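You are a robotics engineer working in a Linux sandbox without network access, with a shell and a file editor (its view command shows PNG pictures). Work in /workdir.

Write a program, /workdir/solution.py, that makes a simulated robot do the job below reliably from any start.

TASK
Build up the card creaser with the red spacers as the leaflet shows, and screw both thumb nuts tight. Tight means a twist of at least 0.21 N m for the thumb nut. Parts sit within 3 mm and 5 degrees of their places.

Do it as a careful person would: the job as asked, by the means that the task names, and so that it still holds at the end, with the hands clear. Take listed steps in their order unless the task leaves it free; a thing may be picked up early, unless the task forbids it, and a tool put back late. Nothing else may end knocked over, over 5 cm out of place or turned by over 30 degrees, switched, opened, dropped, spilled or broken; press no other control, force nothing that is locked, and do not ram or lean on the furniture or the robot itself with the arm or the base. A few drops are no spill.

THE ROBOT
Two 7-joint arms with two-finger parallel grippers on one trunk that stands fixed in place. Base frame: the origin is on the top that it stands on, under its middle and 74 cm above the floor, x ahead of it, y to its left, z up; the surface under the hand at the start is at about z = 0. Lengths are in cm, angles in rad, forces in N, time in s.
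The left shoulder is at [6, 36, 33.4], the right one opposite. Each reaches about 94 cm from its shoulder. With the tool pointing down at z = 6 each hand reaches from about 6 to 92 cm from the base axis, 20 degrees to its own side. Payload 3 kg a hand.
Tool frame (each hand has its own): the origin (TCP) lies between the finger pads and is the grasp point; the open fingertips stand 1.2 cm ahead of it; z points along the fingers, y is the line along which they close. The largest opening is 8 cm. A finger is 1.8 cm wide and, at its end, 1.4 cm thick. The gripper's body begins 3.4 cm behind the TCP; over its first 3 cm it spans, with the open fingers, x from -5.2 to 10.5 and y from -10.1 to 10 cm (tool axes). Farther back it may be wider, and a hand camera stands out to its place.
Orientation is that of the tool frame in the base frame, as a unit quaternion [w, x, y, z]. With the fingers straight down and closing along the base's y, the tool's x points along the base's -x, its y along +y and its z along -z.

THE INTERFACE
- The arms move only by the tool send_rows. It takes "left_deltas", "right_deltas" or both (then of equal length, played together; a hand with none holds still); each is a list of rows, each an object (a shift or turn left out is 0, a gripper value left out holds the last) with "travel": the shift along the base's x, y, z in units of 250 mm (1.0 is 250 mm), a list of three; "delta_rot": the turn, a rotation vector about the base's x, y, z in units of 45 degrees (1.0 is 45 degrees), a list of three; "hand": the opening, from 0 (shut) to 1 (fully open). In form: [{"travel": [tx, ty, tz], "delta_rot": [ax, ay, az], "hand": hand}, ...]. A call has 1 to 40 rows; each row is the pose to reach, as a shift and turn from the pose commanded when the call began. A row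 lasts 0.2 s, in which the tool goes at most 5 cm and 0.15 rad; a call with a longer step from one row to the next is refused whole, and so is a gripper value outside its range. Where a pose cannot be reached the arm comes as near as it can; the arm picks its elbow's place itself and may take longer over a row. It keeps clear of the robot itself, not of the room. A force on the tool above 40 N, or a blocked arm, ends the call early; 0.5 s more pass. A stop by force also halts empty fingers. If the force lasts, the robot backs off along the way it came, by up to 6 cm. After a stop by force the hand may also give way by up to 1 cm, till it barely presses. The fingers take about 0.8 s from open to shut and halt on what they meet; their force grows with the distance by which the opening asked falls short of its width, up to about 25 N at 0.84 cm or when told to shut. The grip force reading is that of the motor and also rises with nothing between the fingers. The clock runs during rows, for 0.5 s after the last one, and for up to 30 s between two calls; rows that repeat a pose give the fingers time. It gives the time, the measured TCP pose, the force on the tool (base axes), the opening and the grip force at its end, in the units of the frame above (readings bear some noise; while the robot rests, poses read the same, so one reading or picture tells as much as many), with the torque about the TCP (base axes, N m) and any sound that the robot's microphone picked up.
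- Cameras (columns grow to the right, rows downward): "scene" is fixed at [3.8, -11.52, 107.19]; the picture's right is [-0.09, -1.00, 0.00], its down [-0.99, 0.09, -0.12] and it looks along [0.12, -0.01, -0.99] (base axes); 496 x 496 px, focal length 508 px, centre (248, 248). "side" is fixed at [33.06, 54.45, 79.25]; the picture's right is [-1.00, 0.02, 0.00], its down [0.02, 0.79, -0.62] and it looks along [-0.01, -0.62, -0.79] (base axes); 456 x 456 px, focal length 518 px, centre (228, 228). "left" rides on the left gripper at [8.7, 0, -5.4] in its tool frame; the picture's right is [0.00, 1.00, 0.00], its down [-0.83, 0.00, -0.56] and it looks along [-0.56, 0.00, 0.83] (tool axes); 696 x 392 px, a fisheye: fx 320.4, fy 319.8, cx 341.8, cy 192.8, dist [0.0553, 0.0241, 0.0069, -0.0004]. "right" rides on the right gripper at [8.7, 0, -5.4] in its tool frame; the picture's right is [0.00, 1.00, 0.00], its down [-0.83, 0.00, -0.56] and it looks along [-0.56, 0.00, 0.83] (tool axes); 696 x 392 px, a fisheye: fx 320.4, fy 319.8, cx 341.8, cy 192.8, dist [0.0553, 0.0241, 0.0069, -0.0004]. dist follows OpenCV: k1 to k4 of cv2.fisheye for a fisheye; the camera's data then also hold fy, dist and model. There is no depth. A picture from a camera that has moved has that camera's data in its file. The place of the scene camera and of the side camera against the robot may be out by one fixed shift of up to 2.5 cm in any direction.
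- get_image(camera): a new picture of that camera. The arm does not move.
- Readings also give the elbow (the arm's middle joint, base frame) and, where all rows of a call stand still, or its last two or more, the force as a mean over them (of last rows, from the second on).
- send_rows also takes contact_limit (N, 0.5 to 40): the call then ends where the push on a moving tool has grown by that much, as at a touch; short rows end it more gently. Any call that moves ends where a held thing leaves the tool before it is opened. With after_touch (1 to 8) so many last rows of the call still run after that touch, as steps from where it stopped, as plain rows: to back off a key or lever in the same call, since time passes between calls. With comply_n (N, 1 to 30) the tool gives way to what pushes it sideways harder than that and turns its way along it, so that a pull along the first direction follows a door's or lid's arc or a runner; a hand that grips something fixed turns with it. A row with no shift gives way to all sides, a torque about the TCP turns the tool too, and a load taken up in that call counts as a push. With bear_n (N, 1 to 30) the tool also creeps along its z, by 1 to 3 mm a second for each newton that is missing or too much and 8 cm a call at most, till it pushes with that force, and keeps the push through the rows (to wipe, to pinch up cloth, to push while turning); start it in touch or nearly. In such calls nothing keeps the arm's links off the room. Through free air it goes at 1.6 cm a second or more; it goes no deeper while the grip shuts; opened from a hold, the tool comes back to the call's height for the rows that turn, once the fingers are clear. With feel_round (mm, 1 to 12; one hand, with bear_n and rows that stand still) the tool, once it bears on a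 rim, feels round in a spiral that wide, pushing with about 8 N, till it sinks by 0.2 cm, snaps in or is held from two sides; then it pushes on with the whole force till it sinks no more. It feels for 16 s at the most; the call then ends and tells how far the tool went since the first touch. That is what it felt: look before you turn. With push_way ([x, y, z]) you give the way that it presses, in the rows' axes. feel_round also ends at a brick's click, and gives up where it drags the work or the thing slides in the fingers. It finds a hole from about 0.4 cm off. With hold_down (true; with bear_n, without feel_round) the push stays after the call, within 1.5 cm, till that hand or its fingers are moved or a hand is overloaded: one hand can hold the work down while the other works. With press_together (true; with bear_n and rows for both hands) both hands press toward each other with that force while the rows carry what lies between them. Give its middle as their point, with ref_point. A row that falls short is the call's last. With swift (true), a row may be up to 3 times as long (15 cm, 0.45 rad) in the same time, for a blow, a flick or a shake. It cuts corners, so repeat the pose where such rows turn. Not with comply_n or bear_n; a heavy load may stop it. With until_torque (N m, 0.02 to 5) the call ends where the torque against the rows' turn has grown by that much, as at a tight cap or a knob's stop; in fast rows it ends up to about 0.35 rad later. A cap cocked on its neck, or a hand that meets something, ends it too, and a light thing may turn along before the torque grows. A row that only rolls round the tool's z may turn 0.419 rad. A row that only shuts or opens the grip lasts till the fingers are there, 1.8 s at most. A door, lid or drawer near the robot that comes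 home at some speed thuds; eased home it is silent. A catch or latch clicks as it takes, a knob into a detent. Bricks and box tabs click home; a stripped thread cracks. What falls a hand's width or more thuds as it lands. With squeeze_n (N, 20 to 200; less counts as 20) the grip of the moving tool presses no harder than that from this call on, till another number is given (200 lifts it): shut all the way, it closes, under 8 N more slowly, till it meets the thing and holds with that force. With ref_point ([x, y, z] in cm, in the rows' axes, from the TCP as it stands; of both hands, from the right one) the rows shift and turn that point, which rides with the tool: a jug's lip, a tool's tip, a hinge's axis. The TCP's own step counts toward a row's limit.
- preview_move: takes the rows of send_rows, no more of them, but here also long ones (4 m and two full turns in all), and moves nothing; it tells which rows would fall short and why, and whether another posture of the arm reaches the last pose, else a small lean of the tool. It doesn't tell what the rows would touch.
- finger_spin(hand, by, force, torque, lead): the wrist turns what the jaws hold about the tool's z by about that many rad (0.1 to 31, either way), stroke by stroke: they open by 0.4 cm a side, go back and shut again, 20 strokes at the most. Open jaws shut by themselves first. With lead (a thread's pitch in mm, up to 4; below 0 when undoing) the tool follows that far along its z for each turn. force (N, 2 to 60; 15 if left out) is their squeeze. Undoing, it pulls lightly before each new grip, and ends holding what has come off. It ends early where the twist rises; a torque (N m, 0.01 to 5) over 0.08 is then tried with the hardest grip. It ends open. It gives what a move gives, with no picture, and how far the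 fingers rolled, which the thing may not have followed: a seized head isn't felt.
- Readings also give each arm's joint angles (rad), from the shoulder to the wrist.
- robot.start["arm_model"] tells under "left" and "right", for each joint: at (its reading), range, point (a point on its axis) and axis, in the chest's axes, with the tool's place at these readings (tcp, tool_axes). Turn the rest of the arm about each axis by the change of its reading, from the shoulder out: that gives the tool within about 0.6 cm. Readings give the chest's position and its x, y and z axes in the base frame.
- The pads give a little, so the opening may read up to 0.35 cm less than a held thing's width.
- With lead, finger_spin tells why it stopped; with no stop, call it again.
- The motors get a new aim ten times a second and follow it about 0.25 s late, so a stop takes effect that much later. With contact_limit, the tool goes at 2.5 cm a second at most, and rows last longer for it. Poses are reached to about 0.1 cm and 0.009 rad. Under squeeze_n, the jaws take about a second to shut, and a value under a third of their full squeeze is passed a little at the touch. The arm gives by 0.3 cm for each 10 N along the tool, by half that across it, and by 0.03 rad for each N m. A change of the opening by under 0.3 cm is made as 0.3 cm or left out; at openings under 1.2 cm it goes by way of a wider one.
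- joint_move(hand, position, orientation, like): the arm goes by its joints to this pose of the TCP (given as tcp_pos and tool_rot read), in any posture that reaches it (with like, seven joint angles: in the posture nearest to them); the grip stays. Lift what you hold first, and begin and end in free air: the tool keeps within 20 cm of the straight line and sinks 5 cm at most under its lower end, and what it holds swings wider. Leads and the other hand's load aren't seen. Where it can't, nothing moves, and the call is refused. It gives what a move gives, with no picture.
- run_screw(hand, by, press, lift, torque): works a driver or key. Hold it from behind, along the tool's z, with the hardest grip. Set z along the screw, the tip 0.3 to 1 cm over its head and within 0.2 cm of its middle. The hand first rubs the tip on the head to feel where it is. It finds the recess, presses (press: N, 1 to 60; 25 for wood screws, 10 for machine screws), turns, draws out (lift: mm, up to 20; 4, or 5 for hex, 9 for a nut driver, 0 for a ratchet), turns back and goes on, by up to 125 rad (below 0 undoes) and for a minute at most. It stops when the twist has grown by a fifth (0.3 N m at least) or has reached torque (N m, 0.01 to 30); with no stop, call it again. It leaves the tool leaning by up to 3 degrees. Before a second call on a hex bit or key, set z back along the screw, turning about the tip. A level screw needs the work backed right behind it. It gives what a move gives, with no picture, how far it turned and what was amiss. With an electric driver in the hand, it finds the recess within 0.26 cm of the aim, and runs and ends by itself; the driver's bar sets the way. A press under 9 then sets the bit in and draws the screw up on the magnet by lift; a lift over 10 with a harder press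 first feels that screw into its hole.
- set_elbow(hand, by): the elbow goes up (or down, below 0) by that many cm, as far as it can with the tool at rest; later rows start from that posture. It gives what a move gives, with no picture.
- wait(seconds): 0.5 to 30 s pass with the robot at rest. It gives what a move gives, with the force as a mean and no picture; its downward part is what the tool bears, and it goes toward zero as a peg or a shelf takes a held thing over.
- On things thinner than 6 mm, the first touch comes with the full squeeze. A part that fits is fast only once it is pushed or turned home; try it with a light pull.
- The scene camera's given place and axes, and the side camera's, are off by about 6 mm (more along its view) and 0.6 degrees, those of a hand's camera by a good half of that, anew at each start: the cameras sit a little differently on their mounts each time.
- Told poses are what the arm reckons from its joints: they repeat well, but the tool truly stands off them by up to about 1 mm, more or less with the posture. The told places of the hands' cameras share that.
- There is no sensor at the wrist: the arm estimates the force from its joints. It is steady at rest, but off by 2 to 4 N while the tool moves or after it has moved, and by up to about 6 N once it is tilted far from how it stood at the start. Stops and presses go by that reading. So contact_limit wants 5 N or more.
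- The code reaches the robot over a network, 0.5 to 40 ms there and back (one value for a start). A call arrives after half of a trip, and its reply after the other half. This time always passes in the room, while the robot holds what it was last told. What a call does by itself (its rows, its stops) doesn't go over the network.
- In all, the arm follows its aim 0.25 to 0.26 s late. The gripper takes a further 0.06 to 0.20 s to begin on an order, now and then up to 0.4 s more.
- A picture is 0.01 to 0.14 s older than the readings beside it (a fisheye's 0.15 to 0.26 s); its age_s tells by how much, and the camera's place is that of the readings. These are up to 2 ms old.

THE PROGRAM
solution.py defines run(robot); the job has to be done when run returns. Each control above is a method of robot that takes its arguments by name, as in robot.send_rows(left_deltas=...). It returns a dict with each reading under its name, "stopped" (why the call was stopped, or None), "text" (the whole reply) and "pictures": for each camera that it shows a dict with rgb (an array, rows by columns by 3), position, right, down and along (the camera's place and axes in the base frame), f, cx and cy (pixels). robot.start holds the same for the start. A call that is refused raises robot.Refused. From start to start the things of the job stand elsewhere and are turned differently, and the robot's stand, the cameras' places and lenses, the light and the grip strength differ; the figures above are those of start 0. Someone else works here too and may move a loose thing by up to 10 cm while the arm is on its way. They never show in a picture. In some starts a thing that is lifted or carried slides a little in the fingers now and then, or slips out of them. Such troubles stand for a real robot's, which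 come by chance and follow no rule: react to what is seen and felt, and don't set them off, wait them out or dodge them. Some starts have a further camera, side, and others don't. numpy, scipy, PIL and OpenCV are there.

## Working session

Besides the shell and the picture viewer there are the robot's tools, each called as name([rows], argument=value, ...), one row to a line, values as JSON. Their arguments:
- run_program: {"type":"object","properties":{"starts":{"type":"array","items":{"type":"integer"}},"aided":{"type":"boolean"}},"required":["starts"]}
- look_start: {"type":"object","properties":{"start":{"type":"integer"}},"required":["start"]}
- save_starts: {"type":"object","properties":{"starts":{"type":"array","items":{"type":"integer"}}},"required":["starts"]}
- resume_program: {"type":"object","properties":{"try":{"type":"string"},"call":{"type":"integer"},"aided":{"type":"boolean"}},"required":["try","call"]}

Start 0 reads:
t: 0.0
left_tcp_pos: [55.28, 4.64, 37.3]
left_tool_rot: [0.0, 0.0, 1.0, 0.0]
left_force: [0.0, 0.0, 0.0]
left_torque: [0.0, 0.0, 0.0]
left_opening: 8.0
left_grip_force: 0.1
left_joint angles: [0.482, 0.082, 0.087, 1.859, -0.007, 1.199, 0.572]
left_elbow: [15.19, 30.4, 64.21]
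right_tcp_pos: [40.89, -45.41, 36.56]
right_tool_rot: [0.0, 0.0, 1.0, 0.0]
right_force: [0.0, 0.0, 0.0]
right_torque: [0.0, 0.0, 0.0]
right_opening: 8.0
right_grip_force: 0.0
right_joint angles: [-0.246, -0.611, -0.016, 2.566, -0.009, 1.185, -0.255]
right_elbow: [-5.09, -33.3, 64.0]
chest position: [-0.02, 0.01, 33.4]
chest axes: [[1.0, 0.0, 0.0], [0.0, 1.0, 0.0], [0.0, 0.0, 1.0]]
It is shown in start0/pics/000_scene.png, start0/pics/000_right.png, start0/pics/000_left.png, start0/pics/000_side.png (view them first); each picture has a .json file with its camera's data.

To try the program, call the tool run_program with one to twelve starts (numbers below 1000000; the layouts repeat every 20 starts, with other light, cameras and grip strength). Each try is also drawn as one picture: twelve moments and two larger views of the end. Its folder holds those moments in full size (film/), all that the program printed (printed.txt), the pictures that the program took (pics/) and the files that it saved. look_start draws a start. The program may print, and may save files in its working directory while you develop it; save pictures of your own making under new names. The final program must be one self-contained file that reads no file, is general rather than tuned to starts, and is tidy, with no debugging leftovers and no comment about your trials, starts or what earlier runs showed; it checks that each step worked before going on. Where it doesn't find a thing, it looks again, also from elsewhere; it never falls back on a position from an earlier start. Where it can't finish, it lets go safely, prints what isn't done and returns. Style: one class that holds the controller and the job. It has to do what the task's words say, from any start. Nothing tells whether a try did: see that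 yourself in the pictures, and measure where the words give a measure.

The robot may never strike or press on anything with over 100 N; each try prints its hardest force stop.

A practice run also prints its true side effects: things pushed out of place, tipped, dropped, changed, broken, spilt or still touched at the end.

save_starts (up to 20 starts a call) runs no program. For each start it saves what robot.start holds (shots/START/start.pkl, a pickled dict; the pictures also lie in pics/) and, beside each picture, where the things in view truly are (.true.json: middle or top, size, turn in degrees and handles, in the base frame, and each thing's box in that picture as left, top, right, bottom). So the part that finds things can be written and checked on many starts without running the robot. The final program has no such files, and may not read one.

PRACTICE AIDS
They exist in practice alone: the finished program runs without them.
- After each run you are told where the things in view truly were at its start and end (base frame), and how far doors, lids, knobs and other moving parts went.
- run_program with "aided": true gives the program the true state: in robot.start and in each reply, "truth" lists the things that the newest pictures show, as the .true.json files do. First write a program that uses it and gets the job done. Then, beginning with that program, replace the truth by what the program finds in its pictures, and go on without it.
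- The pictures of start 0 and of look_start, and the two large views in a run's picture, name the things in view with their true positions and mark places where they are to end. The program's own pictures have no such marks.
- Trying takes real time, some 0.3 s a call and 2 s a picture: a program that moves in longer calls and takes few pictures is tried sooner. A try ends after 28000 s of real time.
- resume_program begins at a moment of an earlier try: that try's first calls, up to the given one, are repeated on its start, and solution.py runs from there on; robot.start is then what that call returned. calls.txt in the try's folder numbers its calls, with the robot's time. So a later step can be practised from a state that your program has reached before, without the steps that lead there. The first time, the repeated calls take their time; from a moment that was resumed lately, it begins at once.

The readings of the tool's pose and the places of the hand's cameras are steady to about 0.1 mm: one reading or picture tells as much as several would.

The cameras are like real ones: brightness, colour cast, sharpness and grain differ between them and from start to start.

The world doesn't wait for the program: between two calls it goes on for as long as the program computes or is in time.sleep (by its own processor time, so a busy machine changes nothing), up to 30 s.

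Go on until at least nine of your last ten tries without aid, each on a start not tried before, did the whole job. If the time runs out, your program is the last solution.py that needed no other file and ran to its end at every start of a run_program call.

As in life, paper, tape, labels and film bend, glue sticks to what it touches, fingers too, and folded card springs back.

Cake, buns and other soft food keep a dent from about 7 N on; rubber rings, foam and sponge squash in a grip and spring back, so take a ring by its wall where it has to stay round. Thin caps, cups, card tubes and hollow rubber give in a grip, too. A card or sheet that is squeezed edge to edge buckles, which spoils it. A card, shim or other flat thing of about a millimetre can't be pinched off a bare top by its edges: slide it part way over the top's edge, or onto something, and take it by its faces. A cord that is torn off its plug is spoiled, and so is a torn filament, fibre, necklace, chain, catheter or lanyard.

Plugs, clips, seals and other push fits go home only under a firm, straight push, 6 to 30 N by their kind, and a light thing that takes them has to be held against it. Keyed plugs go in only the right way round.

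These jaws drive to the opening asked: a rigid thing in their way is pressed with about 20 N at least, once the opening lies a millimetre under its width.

```bash
cd /workdir; ls -laR . | head -50; cat start0/pics/*.json | head -200; nproc; python3 -V
```

```text
.:
total 16
drwxr-xr-x  4 agent agent 4096 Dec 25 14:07 .
drwxr-xr-x 22 root  root  4096 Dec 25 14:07 ..
drwxr-xr-x  2 agent agent 4096 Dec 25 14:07 pics
drwxr-xr-x  3 agent agent 4096 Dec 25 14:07 start0

./pics:
total 8
drwxr-xr-x 2 agent agent 4096 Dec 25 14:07 .
drwxr-xr-x 4 agent agent 4096 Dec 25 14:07 ..

./start0:
total 12
drwxr-xr-x 3 agent agent 4096 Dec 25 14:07 .
drwxr-xr-x 4 agent agent 4096 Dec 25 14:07 ..
drwxr-xr-x 2 agent agent 4096 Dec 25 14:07 pics

./start0/pics:
total 1456
drwxr-xr-x 2 agent agent   4096 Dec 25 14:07 .
drwxr-xr-x 3 agent agent   4096 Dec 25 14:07 ..
-rw-r--r-- 1 agent agent    268 Jan  1  1970 000_left.json
-rw-r--r-- 1 agent agent 396963 Jan  1  1970 000_left.png
-rw-r--r-- 1 agent agent    270 Jan  1  1970 000_right.json
-rw-r--r-- 1 agent agent 388802 Jan  1  1970 000_right.png
-rw-r--r-- 1 agent agent    194 Jan  1  1970 000_scene.json
-rw-r--r-- 1 agent agent 355889 Jan  1  1970 000_scene.png
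-rw-r--r-- 1 agent agent    193 Jan  1  1970 000_side.json
-rw-r--r-- 1 agent agent 322188 Jan  1  1970 000_side.png
{"position": [46.63, 4.71, 42.62], "right": [0.0014, 1.0, -0.0003], "down": [0.8273, -0.001, 0.5617], "along": [0.5617, -0.0011, -0.8273], "f": 320.4, "cx": 341.8, "cy": 192.8, "fy": 319.8, "dist": [0.0553, 0.0241, 0.0069, -0.0004], "model": "fisheye", "age_s": 0.228}{"position": [32.19, -45.38, 41.95], "right": [0.002, 1.0, -0.0002], "down": [0.8271, -0.0015, 0.5622], "along": [0.5622, -0.0013, -0.8271], "f": 320.4, "cx": 341.8, "cy": 192.8, "fy": 319.8, "dist": [0.0553, 0.0241, 0.0069, -0.0004], "model": "fisheye", "age_s": 0.199}{"position": [3.8, -11.52, 107.19], "right": [-0.0863, -0.9963, 0.0], "down": [-0.9889, 0.0857, -0.1211], "along": [0.1206, -0.0104, -0.9926], "f": 508.5, "cx": 248.0, "cy": 248.0, "age_s": 0.1}{"position": [33.06, 54.45, 79.25], "right": [-0.9998, 0.0211, 0.0], "down": [0.0166, 0.7859, -0.6181], "along": [-0.0131, -0.618, -0.7861], "f": 517.8, "cx": 228.0, "cy": 228.0, "age_s": 0.09}2
Python 3.13.15
```

View /workdir/start0/pics/000_scene.png

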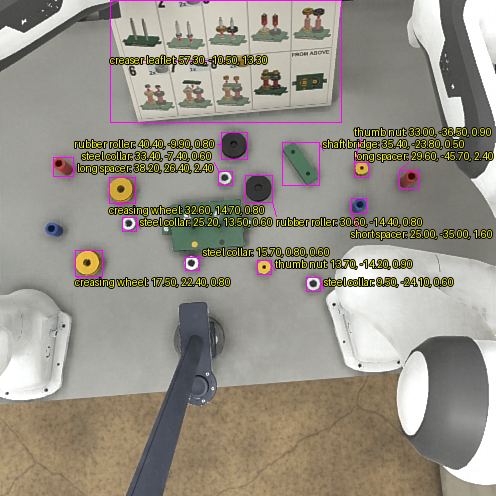

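View /workdir/start0/pics/000_right.png

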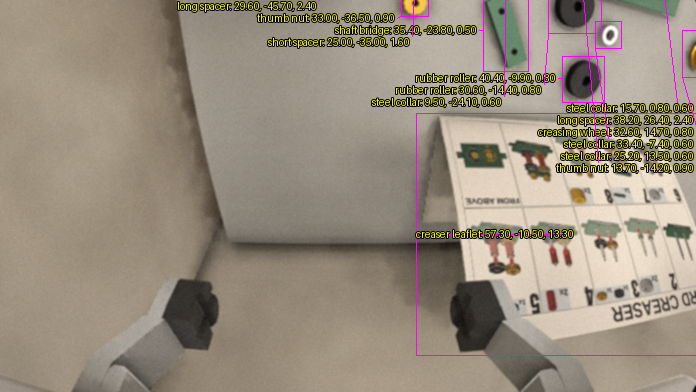

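View /workdir/start0/pics/000_left.png

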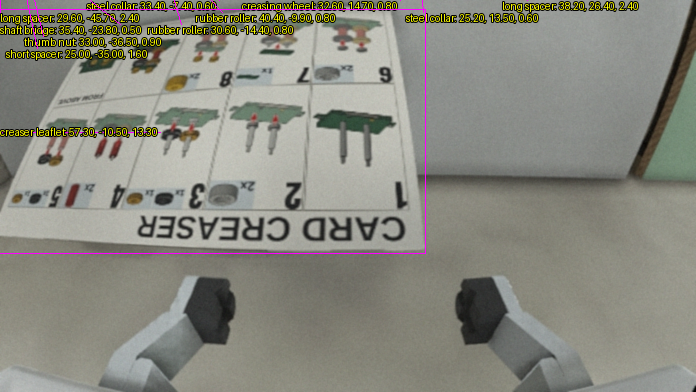

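View /workdir/start0/pics/000_side.png

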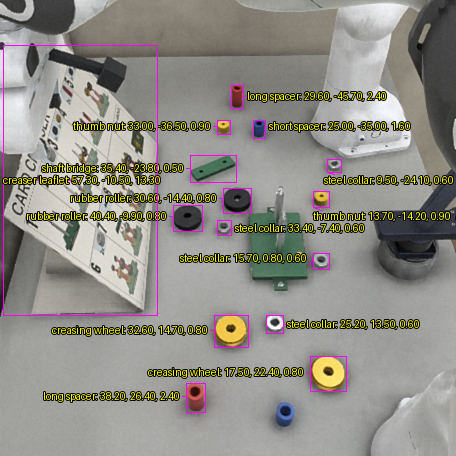

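save_starts(starts=[0,1,2,3,4,5,6,7,8,9,10,11,12,13,14,15,16,17,18,19])

```text
shots/0: start.pkl, pics/000_scene.true.json, pics/000_right.true.json, pics/000_left.true.json, pics/000_side.true.json
shots/1: start.pkl, pics/000_scene.true.json, pics/000_right.true.json, pics/000_left.true.json, pics/000_side.true.json
shots/2: start.pkl, pics/000_scene.true.json, pics/000_right.true.json, pics/000_left.true.json, pics/000_side.true.json
shots/3: start.pkl, pics/000_scene.true.json, pics/000_right.true.json, pics/000_left.true.json, pics/000_side.true.json
shots/4: start.pkl, pics/000_scene.true.json, pics/000_right.true.json, pics/000_left.true.json, pics/000_side.true.json
shots/5: start.pkl, pics/000_scene.true.json, pics/000_right.true.json, pics/000_left.true.json, pics/000_side.true.json
shots/6: start.pkl, pics/000_scene.true.json, pics/000_right.true.json, pics/000_left.true.json, pics/000_side.true.json
shots/7: start.pkl, pics/000_scene.true.json, pics/000_right.true.json, pics/000_left.true.json, pics/000_side.true.json
shots/8: start.pkl, pics/000_scene.true.json, pics/000_right.true.json, pics/000_left.true.json, pics/000_side.true.json
shots/9: start.pkl, pics/000_scene.true.json, pics/000_right.true.json, pics/000_left.true.json, pics/000_side.true.json
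shots/10: start.pkl, pics/000_scene.true.json, pics/000_right.true.json, pics/000_left.true.json, pics/000_side.true.json
shots/11: start.pkl, pics/000_scene.true.json, pics/000_right.true.json, pics/000_left.true.json, pics/000_side.true.json
shots/12: start.pkl, pics/000_scene.true.json, pics/000_right.true.json, pics/000_left.true.json, pics/000_side.true.json
shots/13: start.pkl, pics/000_scene.true.json, pics/000_right.true.json, pics/000_left.true.json, pics/000_side.true.json
shots/14: start.pkl, pics/000_scene.true.json, pics/000_right.true.json, pics/000_left.true.json, pics/000_side.true.json
shots/15: start.pkl, pics/000_scene.true.json, pics/000_right.true.json, pics/000_left.true.json, pics/000_side.true.json
shots/16: start.pkl, pics/000_scene.true.json, pics/000_right.true.json, pics/000_left.true.json, pics/000_side.true.json
shots/17: start.pkl, pics/000_scene.true.json, pics/000_right.true.json, pics/000_left.true.json, pics/000_side.true.json
shots/18: start.pkl, pics/000_scene.true.json, pics/000_right.true.json, pics/000_left.true.json, pics/000_side.true.json
shots/19: start.pkl, pics/000_scene.true.json, pics/000_right.true.json, pics/000_left.true.json, pics/000_side.true.json
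```

```bash
cd /workdir; ls shots/0 shots/0/pics; cat shots/0/pics/000_scene.true.json; echo; python3 -c "
import pickle
s=pickle.load(open('shots/0/start.pkl','rb'))
for k,v in s.items():
    if k!='pictures': print(k,':',v)
print(s['pictures'].keys())
for k,v in s['pictures'].items(): print(k,{a:(b if a!='rgb' else b.shape) for a,b in v.items()})
"
```

```text
shots/0:
pics
start.pkl

shots/0/pics:
000_left.json
000_left.png
000_left.true.json
000_right.json
000_right.png
000_right.true.json
000_scene.json
000_scene.png
000_scene.true.json
000_side.json
000_side.png
000_side.true.json
{"time_s": 0.0, "things": [{"name": "steel collar", "centre": [15.7, 0.8, 0.6], "size": [2.8, 2.8, 1.2], "yaw": 99.0, "tilt": 0, "foot_top_z": [0.0, 1.2], "box": [185, 257, 199, 270]}, {"name": "creasing wheel", "centre": [17.5, 22.4, 0.8], "size": [5.6, 5.6, 1.6], "yaw": 59.0, "tilt": 0, "foot_top_z": [0.0, 1.6], "box": [75, 250, 102, 276]}, {"name": "long spacer", "centre": [38.2, 26.4, 2.4], "size": [2.6, 2.6, 4.8], "yaw": -80.0, "tilt": 0, "foot_top_z": [0.0, 4.8], "box": [53, 157, 73, 176]}, {"name": "creasing wheel", "centre": [32.6, 14.7, 0.8], "size": [5.6, 5.6, 1.6], "yaw": -110.0, "tilt": 0, "foot_top_z": [0.0, 1.6], "box": [109, 177, 135, 203]}, {"name": "steel collar", "centre": [33.4, -7.4, 0.6], "size": [2.8, 2.8, 1.2], "yaw": 88.0, "tilt": 0, "foot_top_z": [0.0, 1.2], "box": [218, 171, 232, 185]}, {"name": "steel collar", "centre": [25.2, 13.5, 0.6], "size": [2.8, 2.8, 1.2], "yaw": 100.0, "tilt": 0, "foot_top_z": [0.0, 1.2], "box": [122, 217, 136, 231]}, {"name": "rubber roller", "centre": [40.4, -9.9, 0.8], "size": [5.6, 5.6, 1.6], "yaw": -103.0, "tilt": 0, "foot_top_z": [0.0, 1.6], "box": [221, 132, 247, 159]}, {"name": "long spacer", "centre": [29.6, -45.7, 2.4], "size":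 [2.6, 2.6, 4.8], "yaw": 34.0, "tilt": 0, "foot_top_z": [0.0, 4.8], "box": [399, 170, 418, 188]}, {"name": "rubber roller", "centre": [30.6, -14.4, 0.8], "size": [5.6, 5.6, 1.6], "yaw": 89.0, "tilt": 0, "foot_top_z": [0.0, 1.6], "box": [245, 175, 272, 202]}, {"name": "steel collar", "centre": [9.5, -24.1, 0.6], "size": [2.8, 2.8, 1.2], "yaw": -140.0, "tilt": 0, "foot_top_z": [0.0, 1.2], "box": [306, 277, 320, 291]}, {"name": "shaft bridge", "centre": [35.4, -23.8, 0.5], "size": [9.4, 3.0, 1.0], "yaw": 29.0, "tilt": 0, "foot_top_z": [0.0, 1.0], "box": [282, 142, 319, 185]}, {"name": "thumb nut", "centre": [13.7, -14.2, 0.9], "size": [2.8, 2.8, 1.8], "yaw": -8.0, "tilt": 0, "foot_top_z": [0.0, 1.8], "box": [257, 260, 271, 274]}, {"name": "thumb nut", "centre": [33.0, -36.5, 0.9], "size": [2.8, 2.8, 1.8], "yaw": -2.0, "tilt": 0, "foot_top_z": [0.0, 1.8], "box": [354, 162, 368, 177]}, {"name": "creaser leaflet", "centre": [57.3, -10.5, 13.3], "size": [42.0, 19.3, 26.5], "yaw": -90.0, "tilt": 0, "foot_top_z": [0.0, 26.5], "box": [110, 0, 341, 122]}, {"name": "short spacer", "centre": [25.0, -35.0, 1.6], "size": [2.6, 2.6, 3.2], "yaw": -90.0, "tilt": 0, "foot_top_z": [0.0, 3.2], "box": [351, 198, 366, 213]}]}
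stopped : None
text : t: 0.0
left_tcp_pos: [55.28, 4.64, 37.3]
left_tool_rot: [0.0, 0.0, 1.0, 0.0]
left_force: [0.0, 0.0, 0.0]
left_torque: [0.0, 0.0, 0.0]
left_opening: 8.0
left_grip_force: 0.1
left_joint angles: [0.482, 0.082, 0.087, 1.859, -0.007, 1.199, 0.572]
left_elbow: [15.19, 30.4, 64.21]
right_tcp_pos: [40.89, -45.41, 36.56]
right_tool_rot: [0.0, 0.0, 1.0, 0.0]
right_force: [0.0, 0.0, 0.0]
right_torque: [0.0, 0.0, 0.0]
right_opening: 8.0
right_grip_force: 0.0
right_joint angles: [-0.246, -0.611, -0.016, 2.566, -0.009, 1.185, -0.255]
right_elbow: [-5.09, -33.3, 64.0]
chest position: [-0.02, 0.01, 33.4]
chest axes: [[1.0, 0.0, 0.0], [0.0, 1.0, 0.0], [0.0, 0.0, 1.0]]
t : 0.0
left_tcp_pos : [55.28, 4.64, 37.3]
left_tool_rot : [0.0, 0.0, 1.0, 0.0]
left_force : [0.0, 0.0, 0.0]
left_torque : [0.0, 0.0, 0.0]
left_opening : 8.0
left_grip_force : 0.1
left_joint angles : [0.482, 0.082, 0.087, 1.859, -0.007, 1.199, 0.572]
left_elbow : [15.19, 30.4, 64.21]
right_tcp_pos : [40.89, -45.41, 36.56]
right_tool_rot : [0.0, 0.0, 1.0, 0.0]
right_force : [0.0, 0.0, 0.0]
right_torque : [0.0, 0.0, 0.0]
right_opening : 8.0
right_grip_force : 0.0
right_joint angles : [-0.246, -0.611, -0.016, 2.566, -0.009, 1.185, -0.255]
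right_elbow : [-5.09, -33.3, 64.0]
chest position : [-0.02, 0.01, 33.4]
chest axes : [[1.0, 0.0, 0.0], [0.0, 1.0, 0.0], [0.0, 0.0, 1.0]]
arm_model : {'left': {'at': [0.48189, 0.08255, 0.08744, 1.85947, -0.00785, 1.19974, 0.5716], 'range': [[-2.86234, 2.86234], [-1.72788, 1.72788], [-2.86234, 2.86234], [0.10472, 3.03687], [-2.86234, 2.86234], [-0.57596, 3.12414], [-3.64774, 2.07694]], 'point': [[6.0, 36.0, 0.0], [6.0, 36.0, 0.0], [8.31, 34.79, 31.5], [15.23, 30.36, 30.82], [47.88, 9.43, 24.59], [47.88, 9.43, 24.59], [55.28, 4.66, 13.89]], 'axis': [[0.0, 0.0, -1.0], [0.4635, 0.8861, 0.0], [-0.0731, 0.0382, -0.9966], [0.5388, 0.8424, -0.0072], [-0.7838, 0.5044, 0.3624], [0.5412, 0.8409, 0.0001], [-0.0003, 0.0001, 1.0]], 'slides': [False, False, False, False, False, False, False], 'tcp': [55.28, 4.66, 3.89], 'tool_axes': [[-1.0, 0.0002, -0.0003], [0.0002, 1.0, -0.0001], [0.0003, -0.0001, -1.0]]}, 'right': {'at': [-0.24696, -0.61069, -0.01501, 2.56633, -0.00873, 1.18543, -0.25499], 'range': [[-2.86234, 2.86234], [-1.72788, 1.72788], [-2.86234, 2.86234], [0.10472, 3.03687], [-2.86234, 2.86234], [-0.57596, 3.12414], [-3.64774, 2.07694]], 'point': [[6.0, -36.0, 0.0], [6.0, -36.0, 0.0], [-11.57, -31.57, 25.89], [-5.05, -33.34, 30.62], [32.36, -43.2, 23.85], [32.36, -43.2, 23.85], [40.88, -45.43, 13.16]], 'axis': [[0.0, 0.0, 1.0], [0.2444, 0.9697, 0.0], [-0.5561, 0.1401, 0.8192], [0.2563, 0.9666, 0.0086], [0.8967, -0.2344, -0.3754], [0.2532, 0.9674, 0.0006], [0.0007, 0.0004, -1.0]], 'slides': [False, False, False, False, False, False, False], 'tcp': [40.89, -45.42, 3.16], 'tool_axes': [[-1.0, 0.0009, -0.0007], [0.0009, 1.0, 0.0004], [0.0007, 0.0004, -1.0]]}}
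dict_keys(['scene', 'right', 'left', 'side'])
scene {'position': array([  3.8 , -11.52, 107.19]), 'right': array([-0.0863, -0.9963,  0.    ]), 'down': array([-0.9889,  0.0857, -0.1211]), 'along': array([ 0.1206, -0.0104, -0.9926]), 'f': 508.5, 'cx': 248.0, 'cy': 248.0, 'age_s': 0.1, 'rgb': (496, 496, 3)}
right {'position': array([ 32.19, -45.38,  41.95]), 'right': array([ 2.e-03,  1.e+00, -2.e-04]), 'down': array([ 0.8271, -0.0015,  0.5622]), 'along': array([ 0.5622, -0.0013, -0.8271]), 'f': 320.4, 'cx': 341.8, 'cy': 192.8, 'fy': 319.8, 'dist': array([ 0.0553,  0.0241,  0.0069, -0.0004]), 'model': 'fisheye', 'age_s': 0.199, 'rgb': (392, 696, 3)}
left {'position': array([46.63,  4.71, 42.62]), 'right': array([ 1.4e-03,  1.0e+00, -3.0e-04]), 'down': array([ 0.8273, -0.001 ,  0.5617]), 'along': array([ 0.5617, -0.0011, -0.8273]), 'f': 320.4, 'cx': 341.8, 'cy': 192.8, 'fy': 319.8, 'dist': array([ 0.0553,  0.0241,  0.0069, -0.0004]), 'model': 'fisheye', 'age_s': 0.228, 'rgb': (392, 696, 3)}
side {'position': array([33.06, 54.45, 79.25]), 'right': array([-0.9998,  0.0211,  0.    ]), 'down': array([ 0.0166,  0.7859, -0.6181]), 'along': array([-0.0131, -0.618 , -0.7861]), 'f': 517.8, 'cx': 228.0, 'cy': 228.0, 'age_s': 0.09, 'rgb': (456, 456, 3)}
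```

```bash
cd /workdir; mkdir -p v; python3 -c "
from PIL import Image
for part in range(2):
    im=Image.new('RGB',(496*4,496*3))
    for i in range(10):
        im.paste(Image.open(f'shots/{part*10+i}/pics/000_scene.png'),((i%4)*496,(i//4)*496))
    im.save(f'v/scenes{part}.png')
"
```

```text
(no output)
```

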